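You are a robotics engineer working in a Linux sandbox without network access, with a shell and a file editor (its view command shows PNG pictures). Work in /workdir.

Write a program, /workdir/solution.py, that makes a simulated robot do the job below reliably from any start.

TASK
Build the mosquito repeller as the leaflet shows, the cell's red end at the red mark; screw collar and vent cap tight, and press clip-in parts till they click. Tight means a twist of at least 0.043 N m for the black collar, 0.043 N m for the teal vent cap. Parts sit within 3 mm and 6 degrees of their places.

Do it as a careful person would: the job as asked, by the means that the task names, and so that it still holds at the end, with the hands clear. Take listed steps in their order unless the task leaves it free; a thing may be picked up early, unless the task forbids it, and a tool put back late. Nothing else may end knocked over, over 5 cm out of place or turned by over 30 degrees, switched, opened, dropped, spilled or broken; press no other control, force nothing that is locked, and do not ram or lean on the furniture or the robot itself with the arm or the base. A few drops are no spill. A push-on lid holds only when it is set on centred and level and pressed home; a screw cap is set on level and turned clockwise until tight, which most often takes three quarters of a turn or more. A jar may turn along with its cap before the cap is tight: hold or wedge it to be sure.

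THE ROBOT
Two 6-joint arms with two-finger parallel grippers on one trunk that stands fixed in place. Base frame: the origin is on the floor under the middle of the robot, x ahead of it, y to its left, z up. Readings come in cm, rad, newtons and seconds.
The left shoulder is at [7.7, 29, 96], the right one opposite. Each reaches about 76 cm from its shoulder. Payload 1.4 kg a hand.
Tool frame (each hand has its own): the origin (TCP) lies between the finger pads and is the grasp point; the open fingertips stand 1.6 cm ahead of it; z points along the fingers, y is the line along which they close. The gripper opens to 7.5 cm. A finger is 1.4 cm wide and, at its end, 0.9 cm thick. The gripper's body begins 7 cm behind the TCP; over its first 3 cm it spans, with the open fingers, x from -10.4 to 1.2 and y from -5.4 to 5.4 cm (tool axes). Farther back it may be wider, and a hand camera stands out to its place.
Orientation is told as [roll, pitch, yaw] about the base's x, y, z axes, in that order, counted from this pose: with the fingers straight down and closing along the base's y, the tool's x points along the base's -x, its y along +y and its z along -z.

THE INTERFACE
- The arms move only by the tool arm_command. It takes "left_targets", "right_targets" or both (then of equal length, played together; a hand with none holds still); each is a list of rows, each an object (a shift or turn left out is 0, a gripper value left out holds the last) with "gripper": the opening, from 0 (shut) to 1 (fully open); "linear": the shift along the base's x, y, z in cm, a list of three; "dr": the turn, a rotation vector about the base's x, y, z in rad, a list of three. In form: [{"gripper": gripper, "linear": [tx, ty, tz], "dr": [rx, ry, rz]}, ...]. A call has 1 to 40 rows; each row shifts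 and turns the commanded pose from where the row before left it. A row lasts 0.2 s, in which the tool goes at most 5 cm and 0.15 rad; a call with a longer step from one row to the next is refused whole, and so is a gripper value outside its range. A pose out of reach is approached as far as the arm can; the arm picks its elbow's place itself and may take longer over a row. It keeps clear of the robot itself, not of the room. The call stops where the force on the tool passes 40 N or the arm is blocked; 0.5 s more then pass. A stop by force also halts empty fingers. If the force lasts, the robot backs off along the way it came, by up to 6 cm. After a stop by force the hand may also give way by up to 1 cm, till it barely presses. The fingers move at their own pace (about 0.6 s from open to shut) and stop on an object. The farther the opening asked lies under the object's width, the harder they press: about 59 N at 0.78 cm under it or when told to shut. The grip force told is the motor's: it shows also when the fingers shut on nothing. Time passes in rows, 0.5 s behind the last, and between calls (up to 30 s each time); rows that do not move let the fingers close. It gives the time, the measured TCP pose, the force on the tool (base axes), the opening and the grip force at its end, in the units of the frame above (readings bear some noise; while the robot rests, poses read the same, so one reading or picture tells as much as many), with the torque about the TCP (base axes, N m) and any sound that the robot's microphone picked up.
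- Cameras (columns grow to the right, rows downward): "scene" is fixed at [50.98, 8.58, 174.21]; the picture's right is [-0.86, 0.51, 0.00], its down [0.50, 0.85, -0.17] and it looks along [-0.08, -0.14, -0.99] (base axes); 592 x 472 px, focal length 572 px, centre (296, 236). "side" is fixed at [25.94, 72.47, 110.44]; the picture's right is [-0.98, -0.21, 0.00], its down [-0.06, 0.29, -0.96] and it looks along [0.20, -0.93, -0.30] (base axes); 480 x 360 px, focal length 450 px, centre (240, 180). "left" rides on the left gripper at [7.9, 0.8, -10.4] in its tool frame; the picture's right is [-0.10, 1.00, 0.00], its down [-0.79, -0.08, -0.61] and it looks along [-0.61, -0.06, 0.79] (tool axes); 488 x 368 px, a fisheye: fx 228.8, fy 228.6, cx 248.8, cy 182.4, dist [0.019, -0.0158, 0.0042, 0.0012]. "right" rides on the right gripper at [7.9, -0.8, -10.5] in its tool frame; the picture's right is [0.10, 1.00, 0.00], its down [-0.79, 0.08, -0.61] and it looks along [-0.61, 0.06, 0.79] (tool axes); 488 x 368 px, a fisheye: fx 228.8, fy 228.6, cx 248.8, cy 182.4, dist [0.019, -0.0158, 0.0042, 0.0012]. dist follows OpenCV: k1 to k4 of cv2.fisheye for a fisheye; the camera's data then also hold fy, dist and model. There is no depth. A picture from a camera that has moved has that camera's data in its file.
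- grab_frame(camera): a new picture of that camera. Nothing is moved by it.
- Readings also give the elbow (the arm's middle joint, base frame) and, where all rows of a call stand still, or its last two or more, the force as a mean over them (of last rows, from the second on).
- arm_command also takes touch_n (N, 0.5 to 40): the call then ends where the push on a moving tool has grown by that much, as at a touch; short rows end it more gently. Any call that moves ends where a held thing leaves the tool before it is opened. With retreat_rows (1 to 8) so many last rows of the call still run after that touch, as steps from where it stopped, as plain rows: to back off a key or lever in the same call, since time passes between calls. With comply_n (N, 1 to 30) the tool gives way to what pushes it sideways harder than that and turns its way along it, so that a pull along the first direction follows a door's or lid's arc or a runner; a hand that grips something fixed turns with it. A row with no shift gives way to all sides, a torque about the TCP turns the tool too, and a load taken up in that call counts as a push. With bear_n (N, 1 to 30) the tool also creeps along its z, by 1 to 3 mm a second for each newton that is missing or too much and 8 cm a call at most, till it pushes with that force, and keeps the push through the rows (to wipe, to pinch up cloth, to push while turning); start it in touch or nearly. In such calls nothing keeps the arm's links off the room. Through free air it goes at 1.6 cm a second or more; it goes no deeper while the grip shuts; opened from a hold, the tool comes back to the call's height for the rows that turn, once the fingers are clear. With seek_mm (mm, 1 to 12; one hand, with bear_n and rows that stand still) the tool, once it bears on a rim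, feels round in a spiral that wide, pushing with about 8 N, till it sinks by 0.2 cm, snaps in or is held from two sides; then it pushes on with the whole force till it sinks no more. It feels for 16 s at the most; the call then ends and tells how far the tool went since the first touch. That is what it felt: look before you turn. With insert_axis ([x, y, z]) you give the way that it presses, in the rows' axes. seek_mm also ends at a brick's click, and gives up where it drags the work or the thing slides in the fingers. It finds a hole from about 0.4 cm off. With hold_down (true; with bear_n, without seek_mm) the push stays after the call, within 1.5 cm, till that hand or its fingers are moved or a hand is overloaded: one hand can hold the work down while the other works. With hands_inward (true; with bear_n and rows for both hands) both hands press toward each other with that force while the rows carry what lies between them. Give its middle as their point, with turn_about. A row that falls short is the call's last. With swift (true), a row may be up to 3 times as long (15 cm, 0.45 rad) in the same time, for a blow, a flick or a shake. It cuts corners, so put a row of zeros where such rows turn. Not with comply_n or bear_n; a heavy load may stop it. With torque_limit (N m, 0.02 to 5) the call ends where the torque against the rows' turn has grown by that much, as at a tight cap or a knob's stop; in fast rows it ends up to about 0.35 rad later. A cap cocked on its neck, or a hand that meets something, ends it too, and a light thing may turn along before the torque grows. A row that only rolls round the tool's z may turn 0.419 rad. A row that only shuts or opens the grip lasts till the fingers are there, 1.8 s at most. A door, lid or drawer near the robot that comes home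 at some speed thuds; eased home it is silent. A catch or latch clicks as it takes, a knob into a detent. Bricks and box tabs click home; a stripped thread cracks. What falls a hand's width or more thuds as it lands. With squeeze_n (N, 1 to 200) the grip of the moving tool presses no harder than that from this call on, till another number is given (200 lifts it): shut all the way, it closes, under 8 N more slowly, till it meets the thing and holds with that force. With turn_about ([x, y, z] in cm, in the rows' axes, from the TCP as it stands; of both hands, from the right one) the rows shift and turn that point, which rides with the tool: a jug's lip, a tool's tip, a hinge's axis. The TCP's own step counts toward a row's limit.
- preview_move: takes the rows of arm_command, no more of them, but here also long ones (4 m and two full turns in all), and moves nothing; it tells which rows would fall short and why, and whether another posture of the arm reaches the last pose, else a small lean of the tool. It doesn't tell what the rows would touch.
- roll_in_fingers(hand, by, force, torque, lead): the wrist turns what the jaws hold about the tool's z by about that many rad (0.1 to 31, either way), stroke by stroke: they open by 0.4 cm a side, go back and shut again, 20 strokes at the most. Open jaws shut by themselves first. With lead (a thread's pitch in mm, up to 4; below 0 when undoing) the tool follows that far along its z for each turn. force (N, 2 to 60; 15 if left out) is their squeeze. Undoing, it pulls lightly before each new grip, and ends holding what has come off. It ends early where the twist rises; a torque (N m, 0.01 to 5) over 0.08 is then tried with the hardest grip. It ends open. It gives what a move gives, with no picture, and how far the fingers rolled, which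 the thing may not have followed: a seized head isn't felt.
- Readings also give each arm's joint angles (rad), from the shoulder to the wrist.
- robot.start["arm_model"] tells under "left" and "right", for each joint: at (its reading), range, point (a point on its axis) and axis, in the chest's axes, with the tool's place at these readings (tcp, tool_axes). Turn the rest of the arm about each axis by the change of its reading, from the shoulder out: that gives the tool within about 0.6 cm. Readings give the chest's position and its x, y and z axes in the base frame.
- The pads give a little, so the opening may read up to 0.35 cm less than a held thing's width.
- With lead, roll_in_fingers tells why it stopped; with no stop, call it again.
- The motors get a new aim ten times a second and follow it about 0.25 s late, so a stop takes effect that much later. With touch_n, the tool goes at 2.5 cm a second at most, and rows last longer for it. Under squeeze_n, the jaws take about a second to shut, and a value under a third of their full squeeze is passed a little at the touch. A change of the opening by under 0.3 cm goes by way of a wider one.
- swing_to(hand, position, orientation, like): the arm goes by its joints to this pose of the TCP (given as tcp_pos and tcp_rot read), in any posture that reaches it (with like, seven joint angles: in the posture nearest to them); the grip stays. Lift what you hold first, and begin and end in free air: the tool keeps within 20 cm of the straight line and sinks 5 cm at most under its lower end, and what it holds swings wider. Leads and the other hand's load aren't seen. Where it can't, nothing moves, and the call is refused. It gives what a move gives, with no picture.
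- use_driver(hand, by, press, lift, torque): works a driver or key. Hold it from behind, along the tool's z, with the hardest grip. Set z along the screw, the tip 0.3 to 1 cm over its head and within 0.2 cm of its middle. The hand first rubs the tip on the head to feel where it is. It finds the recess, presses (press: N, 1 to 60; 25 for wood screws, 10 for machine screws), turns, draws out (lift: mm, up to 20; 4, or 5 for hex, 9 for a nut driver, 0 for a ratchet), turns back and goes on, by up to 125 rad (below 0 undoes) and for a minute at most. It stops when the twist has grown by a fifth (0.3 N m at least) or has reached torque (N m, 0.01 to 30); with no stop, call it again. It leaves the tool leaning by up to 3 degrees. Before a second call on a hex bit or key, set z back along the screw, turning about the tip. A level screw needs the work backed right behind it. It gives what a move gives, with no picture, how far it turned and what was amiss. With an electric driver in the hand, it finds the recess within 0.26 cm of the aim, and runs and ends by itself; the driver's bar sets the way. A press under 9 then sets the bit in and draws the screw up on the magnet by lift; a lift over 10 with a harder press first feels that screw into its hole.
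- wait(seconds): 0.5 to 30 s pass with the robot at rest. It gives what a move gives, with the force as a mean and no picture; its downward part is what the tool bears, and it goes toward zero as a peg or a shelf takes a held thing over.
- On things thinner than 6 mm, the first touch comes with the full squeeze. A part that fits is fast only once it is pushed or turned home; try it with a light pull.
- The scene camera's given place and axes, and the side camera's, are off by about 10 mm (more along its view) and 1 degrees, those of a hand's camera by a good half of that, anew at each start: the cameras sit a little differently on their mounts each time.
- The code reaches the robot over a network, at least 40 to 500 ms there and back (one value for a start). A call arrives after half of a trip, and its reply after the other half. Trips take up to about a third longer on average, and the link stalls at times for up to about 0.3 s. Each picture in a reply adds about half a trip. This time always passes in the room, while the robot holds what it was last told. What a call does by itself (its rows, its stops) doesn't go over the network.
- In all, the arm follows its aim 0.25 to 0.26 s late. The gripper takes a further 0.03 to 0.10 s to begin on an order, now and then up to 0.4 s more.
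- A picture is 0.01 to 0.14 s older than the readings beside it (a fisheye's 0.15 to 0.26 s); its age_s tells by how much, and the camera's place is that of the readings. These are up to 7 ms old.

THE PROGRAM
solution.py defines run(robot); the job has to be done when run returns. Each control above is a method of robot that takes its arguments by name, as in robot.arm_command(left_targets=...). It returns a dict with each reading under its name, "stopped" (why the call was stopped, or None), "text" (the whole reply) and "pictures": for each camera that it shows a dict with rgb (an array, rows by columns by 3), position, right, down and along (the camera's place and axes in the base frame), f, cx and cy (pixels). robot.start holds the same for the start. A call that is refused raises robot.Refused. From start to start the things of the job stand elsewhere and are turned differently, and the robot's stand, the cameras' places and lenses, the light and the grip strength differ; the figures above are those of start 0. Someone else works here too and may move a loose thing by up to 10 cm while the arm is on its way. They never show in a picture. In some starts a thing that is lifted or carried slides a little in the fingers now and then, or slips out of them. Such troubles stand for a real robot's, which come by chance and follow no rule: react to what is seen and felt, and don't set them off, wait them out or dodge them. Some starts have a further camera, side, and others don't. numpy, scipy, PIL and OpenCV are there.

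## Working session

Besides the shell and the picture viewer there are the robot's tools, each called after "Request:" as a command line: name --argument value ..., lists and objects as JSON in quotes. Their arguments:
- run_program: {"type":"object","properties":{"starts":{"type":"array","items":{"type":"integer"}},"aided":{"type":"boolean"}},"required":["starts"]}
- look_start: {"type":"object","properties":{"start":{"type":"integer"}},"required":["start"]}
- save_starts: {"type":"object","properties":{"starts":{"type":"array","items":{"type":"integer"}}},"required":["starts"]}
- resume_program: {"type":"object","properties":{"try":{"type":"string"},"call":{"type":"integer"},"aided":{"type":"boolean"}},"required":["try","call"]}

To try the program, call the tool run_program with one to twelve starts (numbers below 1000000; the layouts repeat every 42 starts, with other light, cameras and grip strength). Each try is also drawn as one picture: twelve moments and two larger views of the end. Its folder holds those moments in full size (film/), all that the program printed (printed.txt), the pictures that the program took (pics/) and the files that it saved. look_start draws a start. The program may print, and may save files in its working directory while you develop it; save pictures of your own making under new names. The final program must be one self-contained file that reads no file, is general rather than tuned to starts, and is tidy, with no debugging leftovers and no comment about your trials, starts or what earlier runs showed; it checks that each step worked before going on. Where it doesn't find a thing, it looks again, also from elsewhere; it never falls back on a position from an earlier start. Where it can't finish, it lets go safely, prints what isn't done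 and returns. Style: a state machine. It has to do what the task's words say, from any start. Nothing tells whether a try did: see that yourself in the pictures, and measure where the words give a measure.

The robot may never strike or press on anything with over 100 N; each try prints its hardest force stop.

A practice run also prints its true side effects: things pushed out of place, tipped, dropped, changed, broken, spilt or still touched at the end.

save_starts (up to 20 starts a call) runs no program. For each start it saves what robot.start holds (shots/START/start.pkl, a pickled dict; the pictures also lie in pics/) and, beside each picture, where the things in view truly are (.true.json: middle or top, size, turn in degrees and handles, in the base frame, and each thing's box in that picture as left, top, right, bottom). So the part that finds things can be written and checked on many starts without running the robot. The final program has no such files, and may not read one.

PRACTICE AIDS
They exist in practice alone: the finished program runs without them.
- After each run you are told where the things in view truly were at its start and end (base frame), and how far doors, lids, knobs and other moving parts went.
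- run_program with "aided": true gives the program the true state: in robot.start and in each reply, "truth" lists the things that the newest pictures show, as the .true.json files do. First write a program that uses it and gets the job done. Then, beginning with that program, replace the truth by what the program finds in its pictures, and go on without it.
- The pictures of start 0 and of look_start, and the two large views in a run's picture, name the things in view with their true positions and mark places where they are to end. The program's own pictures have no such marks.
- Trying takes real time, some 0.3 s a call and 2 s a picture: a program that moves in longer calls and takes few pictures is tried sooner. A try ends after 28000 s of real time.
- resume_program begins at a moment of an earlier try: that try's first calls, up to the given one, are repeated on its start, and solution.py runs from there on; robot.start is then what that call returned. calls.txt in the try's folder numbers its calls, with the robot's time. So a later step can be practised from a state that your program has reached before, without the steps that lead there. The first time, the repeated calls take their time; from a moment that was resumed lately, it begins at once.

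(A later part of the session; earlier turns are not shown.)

```bash
cd /workdir; cat src/i_plan.py src/j_bench.py
```

```text
# ---------------------------------------------------------------- planning grips

FINGERTIP = 1.6
SHELL_CORNERS = np.arctan2([2.8, 2.8, -2.8, -2.8], [2.5, -2.5, 2.5, -2.5])     # yaws at which the fingertips stand on them
DRAWN_IN = 0.08         # how far the shutting fingers draw a part in
SLACK = np.pi / 18      # a part that is let go at this tilt falls onto its base


def between_fingers(tools, points):
    """For each tool pose: which points lie in front of the fingers' faces."""
    x, _, z = np.moveaxis((points - tools[..., None, :3, 3]) @ tools[..., :3, :3], -1, 0)
    return (z < FINGERTIP - 0.1) & (z > -1.5) & (x < 0.55) & (x > finger_side(z)[0] + 0.15)


def tried_before(hand, tools, shunned):
    """The price for tool poses that are like grips (hand and tool pose) which have failed."""
    return sum(1.5 * (np.abs(tools - tool)[..., :3, :3].max((-1, -2)) < 0.45) for other, tool in shunned if other is hand)


def squared_up(name, T):
    """A round part's pose, turned about its own axis so that its y is level."""
    return T if PARTS[name].turns else T @ pose(about(2, np.arctan2(T[2, 1], T[2, 0])))


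def aligned(name, T, like):
    """A round part's pose, turned about its own axis to be like another."""
    return T if PARTS[name].turns else pose(turn_onto(like[:3, 2], T[:3, 2]) @ like[:3, :3], T[:3, 3])


def gripped(name, T):
    """Where the shutting fingers put a part that had pose T in the tool frame."""
    R, by_ends = T[:3, :3], abs(T[1, 2]) > 0.8
    centre = SHAPES[name].middle if by_ends else PARTS[name].band[1] * EZ
    if by_ends or len(PARTS[name].widths) > 1:
        across = R[:, np.abs(R[1]).argmax()]
        R = turn_onto(across, np.sign(across[1]) * EY) @ R
    else:
        R = turn_onto(R[:, 2], unit(R[:, 2] * [1, 0, 1])) @ R
    return pose(R, apply(T, centre) * [1, 0, 1] - R @ centre - DRAWN_IN * EZ)


def like_turns(name):
    """The turns about its own axis that leave a part as it was."""
    return pose(about(2, YAWS[::len(YAWS) // PARTS[name].turns] if PARTS[name].turns else YAWS))


def seat_poses(name, carrier):
    return carrier.T @ PARTS[name].seat @ like_turns(name)


@dataclass
class Leg:
    """One grip by one hand, which takes a part to one of some equivalent poses."""
    hand: Hand
    grip: np.ndarray
    width: float
    goals: np.ndarray
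    final: bool
    cost: float


class Planner:
    """Finds the cheapest way from where a part lies to its seat, setting it down three times at the most.

    Costs are kept for each hand, direction of closing and kind of grip (tilt, depth and offset).
    A bold planner also tries grips off the middle and close to other things.
    """

    def __init__(self, name, bench, bold=False):
        self.name, self.part, self.shape, self.bench, self.bold = name, PARTS[name], SHAPES[name], bench, bold
        self.relief, part = bench.relief(name), self.part
        tilts, depths, offsets = (g.ravel() for g in np.meshgrid(
            np.arange(-18, 18) * np.pi / 18 if not bold else np.arange(-36, 36) * np.pi / 36,
            [-0.15, 0.05, 0.25, 0.45, 0.8, 1.5], [0, -0.3, 0.3] if bold else [0]))
        R = about(1, tilts) @ DOWN
        kinds = pose(R, part.band[1] * EZ + R[..., 2] * (depths - FINGERTIP)[:, None] + R[..., 0] * offsets[:, None])
        flank = np.outer(np.linspace(part.band[0], part.band[2], 40), EZ)
        contact = between_fingers(kinds, flank).mean(1) * (part.band[2] - part.band[0])
        contact = np.minimum(contact, 5 * np.maximum(depths, 0) + 2 * np.cos(tilts) ** 2)
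        firm = contact > 0.28
        self.weakness = 0.5 / np.minimum(contact[firm], 1.6) + np.abs(offsets[firm])
        closings = YAWS if len(part.widths) == 1 else np.arange(4) * QUARTER
        self.widths = np.resize(part.widths, len(closings))
        self.grips = pose(about(2, closings))[:, None] @ kinds[firm]
        traits = np.c_[tilts, depths, offsets][firm]
        apart = [np.abs(wrap(traits[:, None] + [turn, 0, 0] - traits)).sum(2) for turn in (-SLACK, SLACK)]
        self.beside = [np.where(d.min(1) < 0.01, d.argmin(1), np.arange(len(d))) for d in apart]

    def room(self, T, width, gap, tight=False):
        return np.concatenate([self.relief.close_room(batch, width, min(Arm.OPEN, width + gap), tight)
                               for batch in np.array_split(T, 1 + len(T) // 2000)])

    def costs(self, poses, lift, kinds=True, narrow=False, upright=2):
        """For part poses: the cost of each grip with each hand; infinite where it can't be done."""
        tool_z, tool_y = (np.einsum("pi,aki->pak", poses[:, 2, :3], self.grips[..., :3, k]) for k in (2, 1))
        high = (poses @ [0, 0, self.part.band[1], 1])[:, 2, None, None] > TABLE + 4
        likely = (np.abs(tool_y) < (0.75 if narrow else 0.3)) & (-tool_z > np.where(high, 0.1, 0.45)) & kinds
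        cost = np.full((len(self.bench.hands), *likely.shape), np.inf, np.float32)
        for width in set(self.widths) - {np.inf}:
            at = np.nonzero(likely & (self.widths == width)[:, None])
            T = poses[at[0]] @ self.grips[at[1:]]
            reach = np.array([np.minimum(hand.cal.solve(T)[1], hand.cal.solve(shifted(T, lift * EZ))[1])
                              for hand in self.bench.hands])
            price, open_ = np.full(len(T), np.inf), reach.max(0) > 0.05
            for gap, tight, extra in ((1.6, False, 0), (0.7, False, 0.5), (0.5, True, 1.5))[:1 + narrow + (narrow and self.bold)]:
                room = self.room(T[open_], width, gap, tight)
                price[open_] = np.where(room > 0.03, extra + 3 * np.maximum(0.3 - room, 0), np.inf)
                open_ &= np.isinf(price)
            price += upright * np.arccos(np.minimum(-tool_z[at], 1)) ** 2 + 4 * tool_y[at] ** 2
            for k in range(len(cost)):
                cost[(k, *at)] = np.where(reach[k] > 0.05, price + 3 * np.maximum(0.3 - reach[k], 0), np.inf)
        return cost

    def steady_rests(self):
        if self.name in ("cell", "wick"):
            return [LYING]
        return [rest for rest in self.part.rests if np.abs(rest[2]).max() > 0.99 and rest[2, 2] > -0.9]

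    def stops(self, rests, *wishes):
        """Poses in which the part can be set down on a flat, free spot, some near given points, and a price for each."""
        pad = self.bench.pad.T[:3, 3]
        spots = (pad * [1, 1, 0] + table_grid((-10, -21), (8, 24), 1.0)).reshape(-1, 3)
        levels = self.relief.height(spots, self.relief.exact)
        around = self.relief.height(spots[:, None] + 4 * about(2, YAWS)[..., 0], self.relief.coarse)
        crowd = (around - levels[:, None]).clip(0, 4).mean(1) + 99 * (levels > TABLE + PAD_TOP + 0.1)
        wishes = [(np.clip(pad[0], 33, 38), 0.3 * pad[1]), pad[:2] - [3, 5], *(point[:2] for point in wishes)]
        found = []
        for rest in rests:
            outline = self.shape.edges[::1 + len(self.shape.edges) // 60, :3]
            low = (outline @ rest[2]) < (outline @ rest[2]).min() + 0.4
            for yaw in YAWS if abs(rest[2, 2]) < 0.99 else YAWS[:8] if self.part.turns else [0]:
                poses = laid(self.shape, np.tile(about(2, yaw) @ rest, (len(spots), 1, 1)), spots, levels)
                X = outline @ poses[0, :3, :3].T + poses[:, None, :3, 3]
                free = self.relief.height(X, self.relief.coarse).max(1) < levels + 0.1
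                free &= (over(self.bench.pad, X[:, low], 1.0) | (levels < TABLE + 0.1)[:, None]).all(1)
                free[free] = norm(X[free][:, low, None, :2] - pad[:2] - HOLLOWS, axis=3).min((1, 2), initial=9) > 1.3
                for wish in wishes:
                    price = norm(spots[:, :2] - wish, axis=1) + 4 * crowd + 99 * ~free
                    k = price.argmin()
                    if price[k] < 99:
                        found.append((squared_up(self.name, poses[k]), 0.2 * crowd[k] + 0.5 * (rest is not self.part.rests[0])))
                        free &= norm(spots - spots[k], axis=1) > 3
        return np.array([T for T, _ in found]).reshape(-1, 4, 4), np.array([price for _, price in found])

    def any_turn(self, cost):
        """Costs where the part may be given any of its like turns."""
        if self.part.turns:
            return np.minimum(cost, np.roll(cost, len(self.widths) // 2, -2))
        return np.broadcast_to(cost.min(-2, keepdims=True), cost.shape)

    def homes(self, seats):
        """The cost of each grip at the seat. A screwed part needs room for strokes."""
        X = apply(seats[0], self.shape.skin[:, :3])
        lift = (self.relief.height(X, self.relief.exact) - X[:, 2]).max() + 1.5
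        home = self.costs(shifted(seats[:1], self.part.spare * EZ), lift, narrow=True, upright=12)[:, 0]
        if self.part.fixing == SCREW:
            home = np.max([np.roll(home, k, 1) for k in range(4)], 0)
        return 2 * self.any_turn(home)

    def first_leg(self, shunned=()):
        """The next grip on the way to the seat, or None."""
        start = squared_up(self.name, self.bench.things[self.name].T)
        seats = seat_poses(self.name, self.bench.things[self.part.carrier])
        pick, home = self.costs(start[None], 3.0, narrow=True)[:, 0] + self.weakness, self.homes(seats)
        for costs, hand in zip(pick, self.bench.hands):
            costs += tried_before(hand, start @ self.grips, shunned)
        options = [(pick + home, seats, True)]
        stops, here, there = (), start[:3, 3], seats[0, :3, 3]
        if (pick + home).min() > 4.5 and np.isfinite(pick).any():
            stops, prices = self.stops(self.steady_rests(), here, there, (here + there) / 2)
        if len(stops):
            useful = np.isfinite(pick).any((0, 1)) | np.isfinite(home).any((0, 1)) | (self.weakness < 1)
            take = self.any_turn(self.costs(stops, 3.0, useful | useful[self.beside].any(0)))
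            put = np.minimum(take, np.minimum(*(take[..., k] for k in self.beside)) + 0.7)
            onward = (take + (home + self.weakness)[:, None]).min((0, 2, 3)) + prices + 3
            for _ in range(2):
                later = (put + onward[:, None, None]).min(1) + self.weakness
                onward = np.minimum(onward, (take + later[:, None]).min((0, 2, 3)) + prices + 4)
            k = ((pick[:, None] + put).min((0, 2, 3)) + onward).argmin()
            options.append((pick + put[:, k] + onward[k], stops[k] @ like_turns(self.name), False))
        cost, goals, final = min(options, key=lambda option: option[0].min())
        if not np.isfinite(cost).any():
            return None
        h, a, k = np.unravel_index(cost.argmin(), cost.shape)
        return Leg(self.bench.hands[h], self.grips[a, k], self.widths[a], goals, final, cost.min())


def freeing_leg(name, bench, shunned=()):
    """Any pinch that gets a part out of a tight place, or None. It has no goal of its own."""
    T, shape, relief = squared_up(name, bench.things[name].T), SHAPES[name], bench.relief(name)
    X = apply(T, np.vstack([shape.skin[::1 + len(shape.skin) // 400, :3], shape.edges[shape.edges[:, 15] < SIDE, :3]]))
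    tilts, depths, offsets = (g.ravel() for g in np.meshgrid(
        np.arange(-3, 6) * np.pi / 18, np.arange(-0.35, 0.36, 0.07) * np.ptp(X[:, 2]), np.arange(-0.6, 0.61, 0.2) * shape.radius))
    legs = []
    for axis, side, lean in product(T[:3, :3].T, (-1, 1), (0, -0.2, 0.2)):
        if abs(axis[2]) > 0.72:
            continue
        frame = about(2, np.arctan2(-side * axis[0], side * axis[1])) @ about(0, lean)
        R, y = frame @ about(1, tilts) @ DOWN, X @ frame[:, 1]
        tools = pose(R, X.mean(0) + np.c_[offsets, 0 * offsets, -depths] @ frame.T - FINGERTIP * R[..., 2])
        faced, shallower = (between_fingers(shifted(tools, rise * frame[:, 2]), X) for rise in (0, 0.2))
        low, high, inner_low, inner_high = (sign * np.where(mask, sign * y, -999).max(1) for mask in (faced, shallower) for sign in (-1, 1))
        contacts = [faced & (np.abs(y - end[:, None]) < 0.08) for end in (low, high)]
        near, far = (mask @ X / np.maximum(mask.sum(1), 1)[:, None] for mask in contacts)
        skew, widths = angle_between(unit(far - near), frame[:, 1]), high - low
        firm = (skew < 0.5) & (inner_high - inner_low > np.maximum(widths - 0.15, 0.5)) & (widths < Arm.OPEN - 0.6)
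        if not firm.any():
            continue
        tools = shifted(tools, np.outer((low + high) / 2 - tools[:, :3, 3] @ frame[:, 1], frame[:, 1]))[firm]
        least, most = widths[firm].min(), widths[firm].max()
        cost = (2 * tilts ** 2 + 2 * skew + np.abs(offsets) / shape.radius + 2 / (1 + np.minimum(*(mask.sum(1) for mask in contacts))))[firm]
        cost += 3 * abs(lean) + 99 * (relief.close_room(tools, least, most + 0.5, tight=True) < 0.03)
        cost += 1.5 * (relief.close_room(tools, least, most + 1.0) < 0.1)
        for hand in bench.hands:
            reach = np.minimum(hand.cal.solve(tools)[1], hand.cal.solve(shifted(tools, 3 * EZ))[1])
            total = cost + 3 * np.maximum(0.3 - reach, 0) + 99 * (reach < 0.05) + tried_before(hand, tools, shunned)
            k = total.argmin()
            legs.append(Leg(hand, inverse(T) @ tools[k], widths[firm][k], None, False, total[k]))
    return min((leg for leg in legs if leg.cost < 99), key=lambda leg: leg.cost, default=None)


def better_place(bench):
    """A grip on the foot's socket and a shift that slide the foot to where the left hand works at ease, or None."""
    foot, hand, relief = bench.things["foot"], bench.hands[0], bench.relief("foot")

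    def distance(shifts):
        marks = apply(foot.T, [(SOCKET_X, 0, 0), (0, 0, 0), (BAY_X - 2, 0, 0)])
        return norm((marks + shifts[:, None] - hand.chain.base)[..., :2], axis=2).max(1)

    shifts = (table_grid((-14, -4), (0, 16), 1.0) * [1, 1, 0]).reshape(-1, 3)
    rim = apply(foot.T, foot.shape.edges[::3, :3])
    ends, pad = rim + shifts[:, None], bench.pad.T[:3, 3]
    swept = rim + (shifts[:, None] * np.linspace(0.1, 1, 16)[:, None])[:, :, None]
    cost = np.maximum(distance(shifts) - 38, 0) + 0.2 * norm(shifts, axis=1)
    cost += 3 * (relief.height(swept[:, 4:], relief.coarse) > TABLE + 0.1).any((1, 2))
    cost += 99 * ((relief.height(swept, relief.fine) > TABLE + 0.1).any((1, 2))
                  | (ends[..., 0].min(1) < pad[0] - 15) | (ends[..., 1].mean(1) > pad[1] + 40))
    shift = shifts[cost.argmin()]
    if cost.min() > 99 or distance(np.zeros((1, 3)))[0] < max(43, distance(shift[None])[0] + 2):
        return None
    closings, tilts = (g.ravel() for g in np.meshgrid(np.arange(4), np.arange(-3, 5) * np.pi / 18))
    R = about(2, closings * QUARTER) @ about(1, tilts) @ DOWN
    tips = [SOCKET_X, 0, FOOT_TOP + 0.15] + np.outer(0.6 * np.abs(np.sin(tilts)), EZ)
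    tools, widths = foot.T @ pose(R, tips - FINGERTIP * R[..., 2]), np.where(closings % 2, 4.88, 4.26)
    reach = np.min([hand.cal.solve(shifted(tools, d))[1] for d in (0 * EZ, 3 * EZ, shift)], 0)
    room = np.min([relief.close_room(shifted(tools, share * shift), 4.2, 6.6) for share in (0, 0.5, 1)], 0)
    cost = 2 * tilts ** 2 + 3 * np.maximum(0.3 - reach, 0) + 99 * ((reach < 0.05) | (room < 0))
    k = cost.argmin()
    return Leg(hand, inverse(foot.T) @ tools[k], widths[k], shifted(foot.T, shift), False, cost[k]) if cost[k] < 99 else None


def pressing_leg(name, bench):
    """The hand and its pose for pressing on top of a fitted part with the fingertips, or None."""
    thing, opening, relief = bench.things[name], PARTS[name].straddle, bench.relief()
    yaws, top = (SHELL_CORNERS, SHELL_TOP) if name == "shell" else (YAWS, thing.shape.corners[:, 2].max())
    yaws, tilts = (g.ravel() for g in np.meshgrid(yaws, np.arange(-2, 4) * np.pi / 18))
    R = about(2, yaws) @ about(1, tilts) @ DOWN
    grips = pose(R, top * EZ - FINGERTIP * R[..., 2])
    tools = shifted(thing.T @ grips, 0.3 * EZ)
    room, legs = relief.close_room(tools, opening, opening, tight=True), []
    for hand in bench.hands:
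        reach = np.minimum(hand.cal.solve(tools)[1], hand.cal.solve(shifted(tools, 3 * EZ))[1])
        cost = 8 * tilts ** 2 + 3 * np.maximum(0.3 - reach, 0) + 99 * ((reach < 0.05) | (room < -0.1))
        legs.append(Leg(hand, grips[cost.argmin()], opening, None, False, cost.min()))
    return min((leg for leg in legs if leg.cost < 99), key=lambda leg: leg.cost, default=None)


def likeliest_hole(misses, play):
    """Where a hole most likely is, given the offsets at which a part has caught on its rim and its play each way."""
    grid = table_grid((-0.4, -0.4), (0.4, 0.4), 0.02)[..., :2]
    odds = (1 + (norm(grid, axis=-1) / 0.12) ** 2) ** -2.5
    for miss in misses:
        odds *= 1 - 0.92 * np.exp(-0.5 * norm((grid - miss[:2]) / play, axis=-1) ** 4)
    return np.r_[grid.reshape(-1, 2)[cv2.GaussianBlur(odds, (0, 0), 2).argmax()], 0]


# ---------------------------------------------------------------- what is where

LYING_STILL = spread(0.15, 0.15, 0.005, 0.001, 0.001, 0.03)
SNUG = spread(0.02, 0.02, 0.005, 0.001, 0.001, 0.03)
SURVEY = {"right": [((-2, -8), 0), ((-1, -20), -0.6), ((-2, -2), 0.5), ((1, -16), 0.4)],
          "left": [((-2, 8), 0), ((-3, 26), 0.3), ((-2, 2), -0.4), ((1, 22), -0.7)]}
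SIDES = (((-0.6, 0.45), (0.6, 0.7)), ((1.3, 0.45), (-1.3, 0.8)), ((0, 0.9), (0, 0.2)))      # bearing and slant of views


class Bench:
    """The things on the table, as the hands' cameras have seen them. The pad fixes the frame."""

    def __init__(self, robot):
        self.sounds = []
        self.hands = [Hand(robot, name, self.sounds) for name in ("left", "right")]
        self.things, self.lost, self.views = {"trunk": Thing("trunk", np.eye(4))}, {}, []
        views = [hand.view_of(robot.start["pictures"][hand.name]) for hand in self.hands]
        self.place_pad(views + [View(robot.start["pictures"]["scene"])])
        self.lost, self.sought = {name: None for name in PARTS}, set()

    def place_pad(self, views):
        grid = table_grid((25, -35), (65, 20), 1)
        maps = [pad_evidence(view, shifted(np.tile(view.T, (grid.size // 3, 1, 1)), -grid.reshape(-1, 3)), 1.6) for view in views]
        total = sum(cv2.dilate(m.reshape(grid.shape[:2]), np.ones((5, 5))) for m in maps)
        self.pad = self.things["pad"] = Thing("pad", pose(t=grid.reshape(-1, 3)[cv2.GaussianBlur(total, (0, 0), 1.5).argmax()]))
        self.things["leaflet"] = Thing("leaflet", pose(about(1, -0.94), (LEAFLET_X, 9.5, 0)), base=self.pad)

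    @property
    def scene(self):
        return list(self.things.values())

    def relief(self, *without):
        """The heights to keep above; where a lost part may be, that is its own height."""
        things, blanket = [thing for thing in self.scene if thing.name not in without], 0
        for name, place in self.lost.items():
            height = np.ptp(SHAPES[name].corners[:, 2]) + PAD_TOP
            if place is None:
                blanket = max(blanket, min(height, 9))
            else:
                radius = SHAPES[name].radius + 2 if name in self.sought else 13
                things.append(Thing("area", pose(t=(*place[:2], TABLE)), shape=Shape(WOOD, 9).drum(radius, 0, height)))
        return Relief(things, blanket)

    def use(self, hand):
        """Gets the other hand out of the way."""
        for other in self.hands:
            if other is not hand:
                other.park(self.relief())

    def place(self, found):
        """Notes where a part is; what is fitted to it goes along."""
        self.lost.pop(found.name, None)
        self.sought.discard(found.name)
        for thing in self.scene:
            if thing.base and thing.base.name == found.name:
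                thing.base = found
        self.things[found.name] = found

    def lose(self, name):
        self.lost[name] = self.things.pop(name).middle

    def look(self, hand, name=None):
        """Takes a picture and fits the camera, the held part and the things in view to it.

        Returns the view; the named part gets a rating of how well it was seen.
        """
        view = hand.snap()
        if hand.held:
            hand.check_grip(view, self.scene)
            view = view.without([Thing(hand.held.name, view.T @ inverse(hand.mount) @ hand.held.T)], 5)
        expected, prior, scene = view.T, view.cov, self.scene
        near = [thing for thing in scene if thing.name in PARTS and norm(thing.middle - view.eye) < 32
                and view.shows(view.project(apply(thing.T, thing.shape.corners))).mean() > 0.2]
        located = hand.locate(view, [self.pad, *near], scene)
        if name in self.things:
            target = self.things[name].base or self.things[name]
            target.cov = target.cov + spread(0.3, 0.3, 0, 0, 0, 0.05) * (0.01 if target.snug else 1)
            group = [thing for thing in scene if target in (thing, thing.base)]
            start = nudged(target.T, best_nudge(view, group, scene, target.T[:3, 3], target.cov))
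            adjust([view], group, [target], scene, FINE[1:], [start])
        if located:
            loose = [thing for thing in scene if thing.name in PARTS and not thing.base and any(thing in (t, t.base) for t in near)]
            for thing in loose:
                thing.cov = SNUG if thing.snug else LYING_STILL if thing.level else thing.cov + spread(*[0.1] * 3, *[0.02] * 3)
            start, view.T = view.T, expected
            adjust([view], [self.pad, *near], [view, *loose], scene, (3, 2, 2), [start])
            hand.cal.learn(view.sensitivity, prior, gap(view.T, expected), view.cov + spread(*[0.02] * 3, *[0.001] * 3))
            self.balance(hand, view)
            self.views = [*self.views[-11:], view]
        if name in self.things:
            self.things[name].rating = rating(self.things[name], [view], scene)
        return view

    def measure(self, name, views):
        """A fitted part as the views show it, and how far its highest end stands above its place."""
        home, scene = self.things[name], self.scene
        pivot = lever(home.T[:3, 3] - home.middle)
        cov = pivot @ spread(0.04, 0.04, 0.3, 0.05, 0.05, 0.01) @ pivot.T
        fits = [Thing(name, home.T, cov) for _ in range(2)]
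        for seen, step in zip(fits, (np.zeros(6), best_nudge(views[-1], [home], scene, home.T[:3, 3], cov))):
            adjust(views, [seen], [seen], scene, FINE[2:], [nudged(home.T, step)])
            seen.rating = rating(seen, views, scene)
        best = fits[1] if fits[1].rating > fits[0].rating + 0.15 else fits[0]
        ends = np.outer(home.shape.corners[:, 2], EZ)
        return best, (apply(best.T, ends) - apply(home.T, ends))[:, 2].max()

    def check_around(self, view, point, needed=None):
        """Gives up the places of loose parts near a point that the view does not confirm."""
        strays = {needed} if needed and self.things[needed].rating < FOUND and not self.things[needed].base else set()
        for thing in self.scene if view in self.views else ():
            if thing.name in PARTS and not thing.base and norm(thing.middle[:2] - point[:2]) < 20:
                shown = view.skin(thing, self.scene)[2].sum()
                if shown > max(40, 0.4 * view.skin(thing, [], masked=False)[2].sum()) and rating(thing, [view], self.scene) < 0.1:
                    strays.add(thing.name)
        for name in strays:
            self.lose(name)
        if strays:
            self.views = [view]
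            raise Trouble("no longer in its place: " + ", ".join(PARTS[name].title for name in strays))

    def balance(self, hand, view):
        """Takes the pad's colour as the camera's grey."""
        uv = view.skin(self.pad, self.scene)[0]
        if len(uv) > 300 and len(hand.whites) < 6:
            hand.whites.append(np.median(view.sample(uv), 0))
            hand.white[:] = np.median(hand.whites, 0)
            for old in self.views:
                old.maps.pop("colours", None)

    def look_at(self, hand, point, distance, name=None, **where):
        relief = self.relief()
        T, cost = hand.vantage(point, distance, relief, **where)
        if cost < 100:
            self.use(hand)
            hand.travel(T, relief)
            self.look(hand, name)

    def nearest_hand(self, point):
        return min(self.hands, key=lambda hand: norm(point - hand.chain.base) + 15 * bool(hand.held))

    def search(self, name, grid):
        """Looks for a part in the recent views and keeps it if it is found."""
        found, known, foot = [], self.things.get(name), self.things.get("foot")
        for platform in (self.pad, foot) if self.views else ():
            if platform is self.pad or foot and name != "foot" and over(foot, grid, -1).any() and not (found and found[0].rating > FOUND):
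                found = sorted(found + Search(name, self.views, self.scene, platform).run(grid, known), key=lambda thing: -thing.rating)
        if found and found[0].rating > FOUND:
            rivals = [thing.rating for thing in found if name != "wick" and thing.T[:3, 2] @ found[0].T[:3, 2] < 0.95]
            found[0].lead = found[0].rating - max(rivals, default=0)
            self.place(found[0])
        elif name in self.things:
            self.lose(name)
        elif found and (found[0].rating > 0.15 or self.lost[name] is None):
            self.lost[name] = found[0].middle
        return found[0] if found else None

    def survey(self, turn=0.0):
        """Looks over the whole table and searches it for the parts that are lost."""
        self.views, centre = [], self.pad.T[:3, 3]
        for hand in reversed(self.hands):
            for offset, bearing in SURVEY[hand.name]:
                self.look_at(hand, centre + [*offset, 0], 33, bearing=bearing + turn)
        for name in [name for name in PARTS if name in self.lost]:
            self.search(name, table_grid(centre[:2] - [16, 34], centre[:2] + [13, 42], 0.4))

    def look_around(self, point, distance, turn=0.0, name=None, sides=SIDES[0]):
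        """Looks at a place from two sides."""
        hand = self.nearest_hand(point)
        for bearing, slant in sides:
            self.look_at(hand, point, distance, name, bearing=bearing + wrap(turn, 1.5), slant=slant)

    def inspect(self, name, point, reach, distance, turn=0.0):
        """Searches a place for a part with fresh views, and goes closer and further round while its pose is in doubt."""
        self.views = []
        for sides in SIDES:
            self.look_around(point, distance, turn, sides=sides)
            found = self.search(name, table_grid(point[:2] - reach, point[:2] + reach, 0.3))
            if not found or found.rating < 0.1 or found.rating > SURE and found.lead > 0.2:
                break
            point, reach, distance = found.middle, 2, 14 + found.shape.radius

    def find_lost(self, turn, needed):
        """Looks for lost parts around where they were, and for those that are needed now all over the table."""
        for name, place in list(self.lost.items()):
            if place is not None and (name in needed or name not in self.sought):
                self.inspect(name, place, 13, 27, turn)
                if name in self.lost:
                    self.sought.add(name)
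        if set(needed) & set(self.lost):
            self.survey(wrap(turn + 0.3, 1.2))
```

```bash
cd /workdir; cat src/k_job.py
```

```text
# ---------------------------------------------------------------- the job

MOST_TROUBLES, MOST_GRIPS, MOST_MISSES = 12, 16, 14     # for each part
SQUEEZE, PRESSES = 40, (8, 14, 21, 28)                  # N
TIGHT = 0.043                                           # N m
SLIPPING_TWIST = 3.7 * TIGHT                            # the fingers slip on a screwed part at about this twist
FINGER_FRICTION = 0.73
SINK_PER_RAD = 0.05


class Job:
    """The state machine. Each state is a method that returns the next state."""

    def __init__(self, robot):
        self.bench, self.refusal = Bench(robot), robot.Refused
        self.todo, self.leg, self.foot_slides = list(STEPS), None, 0
        self.begin_part()

    def begin_part(self):
        self.troubles, self.grips, self.shunned = 0, 0, []
        self.turn, self.ledges, self.pressed = 0, [], []
        self.next_rim()
        self.engaged, self.screwed, self.stiff_strokes = False, 0.0, 0
        self.bench.sounds.clear()
        self.heard_before = 0

    def next_rim(self):
        self.misses, self.silent_presses = [], 0
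        self.hole, self.drift = np.zeros((2, 3))

    def run(self):
        state = self.survey
        while state:
            state = self.step(state)

    def step(self, state):
        try:
            return state()
        except (Trouble, self.refusal, np.linalg.LinAlgError) as trouble:
            print(trouble)
            self.troubles += 1
            if state == self.finish:
                return None
            return self.recover if self.troubles < MOST_TROUBLES + 4 else self.finish

    @property
    def name(self):
        return self.todo[0]

    @property
    def part(self):
        return PARTS[self.name]

    @property
    def hand(self):
        return self.leg.hand

    @property
    def holding(self):
        return bool(self.leg and self.hand.held)

    @property
    def tip(self):
        """The point of the held part that has to find its way in (tool frame)."""
        return self.hand.held.middle if self.name == "cell" else self.hand.held.T[:3, 3]

    @property
    def clicked(self):
        return self.part.fixing == CLIP and "snap" in self.bench.sounds[self.heard_before:]

    @property
    def open_clips(self):
        """How many clips are open, going by what has been heard since this part was begun."""
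        return (self.part.fixing == CLIP) + self.bench.sounds.count("pop") - self.bench.sounds.count("snap")

    @property
    def carrier(self):
        return self.bench.things[self.part.carrier]

    @property
    def seat(self):
        return seat_poses(self.name, self.carrier)[self.turn]

    def over_seat(self, height):
        """The tool pose that holds the part this far above its seat."""
        return shifted(self.seat, height * EZ) @ inverse(self.hand.held.T)

    def offset(self):
        """Where the tip is from its place at home, in the carrier's axes."""
        return (apply(self.hand.tool, self.tip) - apply(self.over_seat(0), self.tip)) @ self.carrier.T[:3, :3]

    def widest_opening(self, T, relief):
        openings = np.minimum(self.leg.width + np.array([2.4, 1.6, 1.1, 0.7, 0.5]), Arm.OPEN)
        return next((opening for opening in openings if relief.close_room(T, self.leg.width, opening + 0.3) > 0), openings[-1])

    def goal_costs(self, goals, relief):
        """How badly each of some poses suits the part as it is held."""
        tools = goals @ inverse(self.hand.held.T)
        joints, reach = self.hand.cal.solve(tools)
        reach = np.minimum(reach, self.hand.cal.solve(shifted(tools, 3 * EZ))[1])
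        room = relief.close_room(tools, self.leg.width, self.leg.width + 1.0)
        cost = 10 * np.maximum(0.3 - reach, 0) + 100 * (reach < 0.02) + 5 * np.maximum(0.2 - room, 0)
        return cost + 4 * tools[:, 2, 1] ** 2 + 2 * (1 + tools[:, 2, 2]) + 0.3 * np.abs(joints[:, 5])

    def hover(self, hand, T, opening=None, name=None):
        """Goes above a tool pose and makes sure that everything around it is still in its place."""
        relief = self.bench.relief()
        self.bench.use(hand)
        hand.travel(hand.clear_above(T, relief, opening or hand.width), relief, opening)
        self.bench.check_around(self.bench.look(hand, name), T[:3, 3], name)

    def withdraw(self, hand):
        hand.slide(hand.clear_above(hand.tool, self.bench.relief(), hand.width))

    def close_on(self, name):
        """Takes the leg's grip on a part and returns the part's pose in the tool frame."""
        bench, hand, leg, thing = self.bench, self.hand, self.leg, self.bench.things[name]
        planned = squared_up(name, thing.T)

        def grasp(back=0.0):
            T = aligned(name, thing.T, planned) @ leg.grip
            return shifted(T, back * unit(EZ - T[2, 1] * T[:3, 1]))

        self.hover(hand, grasp(2), self.widest_opening(grasp(), bench.relief(*{name} - {"foot"})), name)
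        self.shunned.append((hand, grasp()))
        if abs(grasp()[2, 1]) > 0.1:
            hand.slide(grasp(2))
        hand.slide(grasp(0.5))
        bench.look(hand, name)
        hand.settle(grasp(), FINGERTIP * EZ, within=0.07, tilt=0.025)
        before = inverse(hand.tool) @ thing.T
        hand.grip(0, squeeze_n=SQUEEZE)
        if not (0.5 * leg.width if leg.goals is None else leg.width - 0.37) < hand.width < leg.width + 0.2:
            raise Trouble(f"the fingers missed the {PARTS[name].title}")
        self.shunned.pop()
        return before

    # States: finding and picking up.

    def survey(self):
        self.bench.survey()
        return self.locate

    def locate(self):
        bench = self.bench
        if self.troubles >= MOST_TROUBLES or self.grips > MOST_GRIPS:
            return self.put_aside if self.holding else self.finish
        bench.find_lost(0.3 * self.troubles, needed=("foot", self.name))
        for name in ("foot", self.name):
            if name in bench.lost:
                raise Trouble(f"the {PARTS[name].title} is nowhere to be seen")
        if self.holding:
            return self.approach if self.leg.final else self.put_aside
        if bench.things[self.name].base:
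            return self.check
        if "refill" in self.todo and self.foot_slides < 3:
            self.leg = better_place(bench)
            if self.leg:
                return self.slide_foot
        bench.inspect(self.name, bench.things[self.name].middle, 2, 19, 0.3 * self.troubles)
        if self.name in bench.lost:
            raise Trouble(f"the {self.part.title} is not where it was")
        return self.plan

    def slide_foot(self):
        bench, hand, foot = self.bench, self.hand, self.bench.things["foot"]
        self.foot_slides += 1
        shift = self.leg.goals[:3, 3] - foot.T[:3, 3]
        held = self.close_on("foot")
        hand.slide(shifted(hand.tool, shift), 0.6, free=False)
        hand.relax()
        foot.T = shifted(foot.T, (hand.tool @ held - foot.T)[:3, 3] * [1, 1, 0])
        foot.cov = RESTING
        hand.open_to(hand.opening)
        self.withdraw(hand)
        bench.inspect("foot", foot.middle, 2, 25)
        return self.locate

    def plan(self):
        self.grips += 1
        name, bench, shunned = self.name, self.bench, self.shunned
        self.leg = (Planner(name, bench).first_leg(shunned) or Planner(name, bench, bold=True).first_leg(shunned)
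                    or freeing_leg(name, bench, shunned))
        if not self.leg:
            raise Trouble(f"no grip takes the {self.part.title} to its place")
        return self.pick

    def pick(self):
        hand, leg = self.hand, self.leg
        before = self.close_on(self.name)
        hand.take(self.name, before if leg.goals is None else gripped(self.name, before))
        del self.bench.things[self.name]
        self.heard_before = len(self.bench.sounds)
        hand.slide(shifted(hand.tool, 2 * EZ), 0.6)
        if leg.goals is None:
            return self.put_aside
        return self.approach if leg.final else self.set_down

    def put_aside(self):
        """Picks free spots for the held part, so that it can be gripped anew. A freed part keeps its attitude."""
        planner, T = Planner(self.name, self.bench), self.hand.tool @ self.hand.held.T
        for rests in (planner.steady_rests(), [T[:3, :3]])[self.leg.goals is None:]:
            stops = planner.stops(rests, T[:3, 3])[0]
            goals = (stops[norm(stops[:, :2, 3] - T[:2, 3], axis=1) > 3, None] @ like_turns(self.name)).reshape(-1, 4, 4)
            if len(goals) and self.goal_costs(goals, planner.relief).min() < 5:
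                break
        if not len(goals):
            raise Trouble(f"there is no free spot for the {self.part.title}")
        self.leg.goals, self.leg.final = goals, False
        return self.set_down

    def set_down(self):
        bench, hand, relief, shape = self.bench, self.hand, self.bench.relief(), SHAPES[self.name]
        goals, closing = self.leg.goals, hand.held.T[1, :3]
        middles, levels = goals[:, :3] @ [*shape.middle, 1], (goals[:, 2, :3] @ shape.corners.T).min(1) + goals[:, 2, 3]
        tilted = np.array([laid(shape, goals[:, :3, :3] @ rotation(slack * closing), middles, levels) for slack in (0, -SLACK, SLACK)])
        costs = np.array([self.goal_costs(poses, relief) + 0.7 * (k > 0) for k, poses in enumerate(tilted)])
        slack, k = np.unravel_index(costs.argmin(), costs.shape)
        self.hover(hand, tilted[slack, k] @ inverse(hand.held.T))
        tool = tilted[slack, k] @ inverse(hand.held.T)
        hand.slide(shifted(tool, 0.4 * EZ))
        hand.settle(tool, FINGERTIP * EZ, within=0.3, tilt=0.03, above=(0.1, 0.55))
        hand.dip((hand.tool - tool)[2, 3] + 0.25, FINGERTIP * EZ)
        hand.relax()
        drift = (apply(hand.tool, hand.held.middle) - middles[k]) * [1, 1, 0]
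        bench.place(Thing(self.name, shifted(goals[k], drift), RESTING, level=True))
        bench.things[self.name].lead = 1.0
        hand.open_to(self.widest_opening(hand.tool, relief))
        self.withdraw(hand)
        return self.locate

    # States: fitting.

    def approach(self):
        self.turn = self.goal_costs(shifted(seat_poses(self.name, self.carrier), self.part.spare * EZ), self.bench.relief()).argmin()
        self.hover(self.hand, self.over_seat(0), name=self.part.carrier)
        self.ledges = list(self.part.ledges)
        self.next_rim()
        return self.align

    def align(self):
        """Lines the part up just above the next rim, so that it comes down where the hole is likeliest to be."""
        bench, hand, ledge = self.bench, self.hand, self.ledges[0]
        self.hole = likeliest_hole(self.misses, self.part.play)
        aside = self.carrier.T[:3, :3] @ (self.hole - self.drift)
        if self.offset()[2] < ledge - self.part.throat:
            hand.slide(shifted(hand.tool, (ledge + 0.4 - self.offset()[2]) * EZ), 0.6, free=False)
        for k in range(4):
            far = norm(self.offset() - ledge * EZ) > 1.0
            if not far and (k or not self.misses):
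                bench.look(hand, self.part.carrier)
            if self.goal_costs(shifted(self.seat, self.part.spare * EZ)[None], bench.relief())[0] > 5:
                print(f"the {self.part.title} sits badly in the fingers")
                self.withdraw(hand)
                return self.put_aside
            if norm(gap(self.over_seat(0), hand.tool)[3:]) > 0.3:
                raise Trouble(f"the {self.part.title} has swung in the fingers")
            if far or norm(self.offset()[:2]) > 1.5:
                hand.slide(self.over_seat(ledge + 0.5), 0.6)
            elif hand.settle(shifted(self.over_seat(ledge), aside), self.tip, within=0.045, above=(0.18, 0.7),
                             tilt=0.008 + 0.04 / hand.held.shape.radius, free=ledge == self.part.ledges[0]) < 0.35:
                break
        return self.insert

    def insert(self):
        """Dips the part past the next rim, and looks how far it has got."""
        hand, part, ledge = self.hand, self.part, self.ledges[0]
        last = len(self.ledges) == 1
        self.engaged = part.fixing == SCREW and last
        hand.dip(self.offset()[2] - ledge + part.throat + 0.35, self.tip)
        if 0.03 < ledge - self.offset()[2] < part.throat and part.widths[0] > 1 and not (self.engaged or self.clicked):
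            hand.push(5, self.tip)
        hand.relax()
        if self.clicked:
            return self.release
        hand.knocked = True
        self.bench.look(hand, part.carrier)
        *aside, height = self.offset()
        if norm(aside) > max(part.play) + (0.25 if height > ledge - part.throat else 0.6):
            self.engaged = False
            return self.caught
        if self.engaged:
            return self.screw
        if part.fixing == CLIP and last:
            return self.press if -0.25 < height < ledge - 0.12 else self.caught
        if height > ledge - part.throat:
            return self.caught
        if last:
            return self.sink
        self.ledges.pop(0)
        self.next_rim()
        return self.align if height > self.ledges[0] else self.insert

    def caught(self):
        """The part has come down on the rim. The height of that touch tells how a slim part is really held."""
        before = self.offset()
        rise = self.ledges[0] - 0.03 - before[2]
        if norm(before[:2]) < 0.8 and (rise < 0 or self.part.widths[0] < 3 and len(self.misses) < 4 and not self.silent_presses):
            self.hand.touched(self.tip, np.clip(rise * (0.8 if rise < 0 else 0.3 if self.misses else 0.6), -0.5, 0.5))
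        self.drift[:2] = np.clip(self.drift + 0.4 * np.clip(before - self.hole, -0.2, 0.2), -0.25, 0.25)[:2]
        self.misses = [miss + self.offset() - before for miss in (*self.misses, before)]
        if len(self.misses) > MOST_MISSES:
            self.leg.final = self.name == "wick" and self.troubles % 3 < 2
            raise Trouble(f"the {self.part.title} does not find its way in")
        return self.insert if norm(before[:2]) < 0.5 and self.hand.rub(self.tip) else self.align

    def sink(self):
        """Lowers a loose part to the bottom."""
        hand, spare = self.hand, self.part.spare
        if self.offset()[2] > spare + 0.4:
            hand.slide(self.over_seat(spare + 0.2), 0.4, free=False)
        hand.push(4, self.tip)
        hand.relax()
        self.bench.look(hand, self.part.carrier)
        if self.offset()[2] > self.ledges[0] - self.part.throat:
            return self.caught
        self.engaged = True
        return self.release

    def press_until(self, done, hand, point, forces=PRESSES):
        for force in forces:
            if not done():
                hand.push(force, point)
        hand.relax()

    def press(self):
        """Presses a clip-in part, hard only if it is surely past the rim. If it is in but won't click, it is let go."""
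        ledge = self.ledges[0]
        self.press_until(lambda: self.clicked or self.offset()[2] < -0.35, self.hand, self.tip,
                         PRESSES if self.offset()[2] < ledge - 0.4 else PRESSES[:2])
        if self.clicked:
            return self.release
        self.bench.look(self.hand, self.part.carrier)
        *aside, height = self.offset()
        askew = angle_between((self.hand.tool @ self.hand.held.T)[:3, 2], self.seat[:3, 2]) > 0.15
        if norm(aside) < 0.25 and -0.25 < height < ledge - 0.12 and not askew:
            self.silent_presses += 1
            if height < ledge - 0.45 or self.silent_presses > 2:
                return self.release
        return self.caught

    def turned(self, angle, height):
        """The tool pose after a clockwise turn about the seat's axis."""
        R, axis = about(2, -angle), self.seat[:3, 3]
        return pose(R, axis - R @ axis) @ self.over_seat(height)

    def stroke_ends(self):
        """How far the hand can turn back and on about the seat's axis."""
        angles = np.arange(-40, 41) / 10
        tools = self.turned(angles, 0.1)
        room = self.bench.relief().close_room(tools, self.leg.width, self.leg.width + 1.0, tight=True)
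        reach = np.minimum(self.hand.cal.solve(tools)[1], self.hand.cal.solve(shifted(tools, 2.5 * EZ))[1] + 0.05)
        blocked = angles[(reach < 0.07) | (room < min(room[40], 0) - 0.1)]
        first, last = blocked[blocked < 0].max(initial=-4) + 0.1, blocked[blocked > 0].min(initial=4) - 0.1
        if last - first < 0.7:
            raise Trouble(f"there is no room to turn the {self.part.title}")
        return first, last

    def arc(self, end, step=0.12, sink=0.0, **options):
        """Turns the hand about the seat's axis to an angle, sinking by so much for each rad."""
        hand, roll = self.hand, self.hand.u[5]
        turns = np.linspace(0, end - self.angle, int(abs(end - self.angle) / step) + 2)[1:]
        try:
            hand.follow([hand.cal.joints_for(self.turned(self.angle + turn, max(self.height - sink * turn, 0))) for turn in turns], **options)
        finally:
            rolled = roll - hand.u[5]
            turn = rolled + wrap(gap(self.turned(self.angle, 0), hand.tool)[5] - rolled)
            self.angle, self.height = self.angle + turn, max(self.height - sink * turn, 0)

    def screw(self):
        self.angle, self.height = 0.0, np.clip(self.offset()[2] - 0.15, 0, self.part.ledges[-1])
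        self.range, self.stiff_strokes = self.stroke_ends(), 0
        return self.stroke if self.range[1] > 0.6 else self.wind_back

    def stroke(self):
        """Turns the part on, slowly near the thread's end, with a grip so light that it slips well past tight."""
        hand, stiff = self.hand, False
        hand.grip(0, squeeze_n=100 * SLIPPING_TWIST / (FINGER_FRICTION * self.leg.width))
        if abs(hand.width - self.leg.width) > 0.3:
            raise Trouble(f"the {self.part.title} is not between the fingers")
        while not stiff and self.range[1] - self.angle > 0.25:
            start, easy = self.angle, self.part.thread - 0.6 - self.screwed
            turn, step = (min(easy, 1.5), 0.12) if easy > 0.4 and not self.stiff_strokes else (0.4, 0.05)
            try:
                self.arc(min(start + turn, self.range[1]), step, SINK_PER_RAD, free=False, ease=False, torque_limit=1.5 * TIGHT)
                stiff = hand.twist > SLIPPING_TWIST or self.angle - start < 0.1
            except Stopped as stop:
                if "torque" not in str(stop):
                    break
                stiff = True
            self.screwed += self.angle - start
            self.stiff_strokes = self.stiff_strokes + 1 if stiff else 0
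        enough = 2 if self.screwed > self.part.thread - 0.6 else 4
        return self.release if self.stiff_strokes >= enough or self.screwed > self.part.thread + 4 else self.wind_back

    def wind_back(self):
        """Lets go, and centres the hand for the next stroke."""
        hand = self.hand
        hand.relax()
        hand.grip(self.leg.width + 0.9)
        if self.range[1] - self.angle < 0.7:
            self.arc(max(self.range[0], self.angle - max(self.part.thread + 1 - self.screwed, 1.5)))
        hand.settle(self.turned(self.angle, self.height), hand.held.middle, within=0.08, tilt=0.03, above=(-0.15, 0.15))
        return self.stroke

    def release(self):
        bench, hand, self.engaged = self.bench, self.hand, False
        hand.relax()
        base, opening = self.carrier.base or self.carrier, self.widest_opening(hand.tool, bench.relief())
        bench.place(Thing(self.name, inverse(base.T) @ self.seat, base=base))
        self.leg.grip, self.pressed = inverse(squared_up(self.name, self.seat)) @ self.over_seat(0.1), []
        hand.open_to(opening)
        self.withdraw(hand)
        return self.check

    def seen_home(self):
        """Whether the part is seen in its place from two sides, and whether it is at least near it."""
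        bench = self.bench
        bench.views = []
        bench.look_around(bench.things[self.name].middle, 18, 0.3 * self.troubles, self.name)
        if not bench.views:
            return False, False
        seen, rise = bench.measure(self.name, bench.views)
        return seen.rating > SURE and rise < 0.25, seen.rating > FOUND and rise < 1.5

    def check(self):
        """A clip-in part is home if it has clicked; any other must be seen in its place."""
        bench, part = self.bench, self.part
        if (self.open_clips > 0 or self.name == "cap" and not self.pressed) and self.to_press():
            return self.press_home
        home, near = (True, True) if part.fixing == CLIP and self.open_clips <= 0 else self.seen_home()
        if home and (part.fixing != SCREW or self.stiff_strokes):
            if self.open_clips > 0:
                print("a clip has not been heard to click")
            self.todo.pop(0)
            self.begin_part()
            return self.locate if self.todo else self.finish
        print(f"the {part.title} is not home yet")
        self.troubles += 1
        if self.troubles >= MOST_TROUBLES:
            return self.finish
        if part.fixing == SCREW and near:
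            return self.grip_again
        bench.lose(self.name)
        return self.locate

    def to_press(self):
        """The fitted parts whose clips may be open, the likeliest first. Work on top of the shell tends to unclip it."""
        fitted = [name for name in reversed(STEPS) if name in self.bench.things and self.bench.things[name].base]
        covered = {"holder": "collar", "ring": "cap"}
        names = [name for name in fitted if PARTS[name].fixing == CLIP and covered.get(name) not in fitted]
        if "pop" not in self.bench.sounds:
            names = [name for name in names if name in (self.name, self.part.carrier)]
        if "snap" in self.bench.sounds:
            names.sort(key=lambda name: name != "shell")
        return sorted((name for name in names if self.pressed.count(name) < 2), key=self.pressed.count)

    def press_home(self):
        """Presses on top of a fitted part with the fingertips."""
        name, point = self.to_press()[0], FINGERTIP * EZ
        self.pressed.append(name)
        leg = pressing_leg(name, self.bench)
        if leg:
            hand, before = leg.hand, self.open_clips
            self.hover(hand, shifted(self.bench.things[name].T @ leg.grip, 0.5 * EZ), leg.width, name)
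            tool = shifted(self.bench.things[name].T @ leg.grip, 0.2 * EZ)
            hand.slide(shifted(tool, 0.8 * EZ))
            hand.settle(tool, point, within=0.08, tilt=0.04, above=(0.5, 1.0))
            hand.dip(1.1, point)
            self.press_until(lambda: self.open_clips < before or (hand.tool - tool)[2, 3] < -0.7, hand, point)
            self.withdraw(hand)
        return self.check

    def grip_again(self):
        """Goes back to a part that sits on its thread, where it must not be lifted."""
        self.close_on(self.name)
        self.hand.take(self.name, inverse(self.hand.tool) @ self.seat)
        del self.bench.things[self.name]
        self.engaged = True
        return self.screw

    # States: when something went wrong, and at the end.

    def recover(self):
        for hand in self.bench.hands:
            if hand.held and hand.emptied and not self.engaged:
                self.bench.lost[self.name], hand.held = apply(hand.tool, hand.held.middle), None
            if hand.held and (self.engaged or self.leg.final and self.clicked):
                return self.release
            if not hand.held and hand.width < hand.opening - 0.3:
                hand.open_to(hand.opening)
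            self.withdraw(hand)
        return self.locate

    def finish(self):
        if self.todo:
            print("Not done:", ", ".join(PARTS[name].title for name in self.todo))
        relief = self.bench.relief()
        if self.holding:
            hand = self.hand
            hand.slide(shifted(hand.tool, -max(relief.wide_room(hand.tool, hand.width, hand.load_points) - 0.2, 0) * EZ))
            hand.open_to(self.leg.width + 1)
        for hand in self.bench.hands:
            hand.park(relief)


def run(robot):
    Job(robot).run()
```

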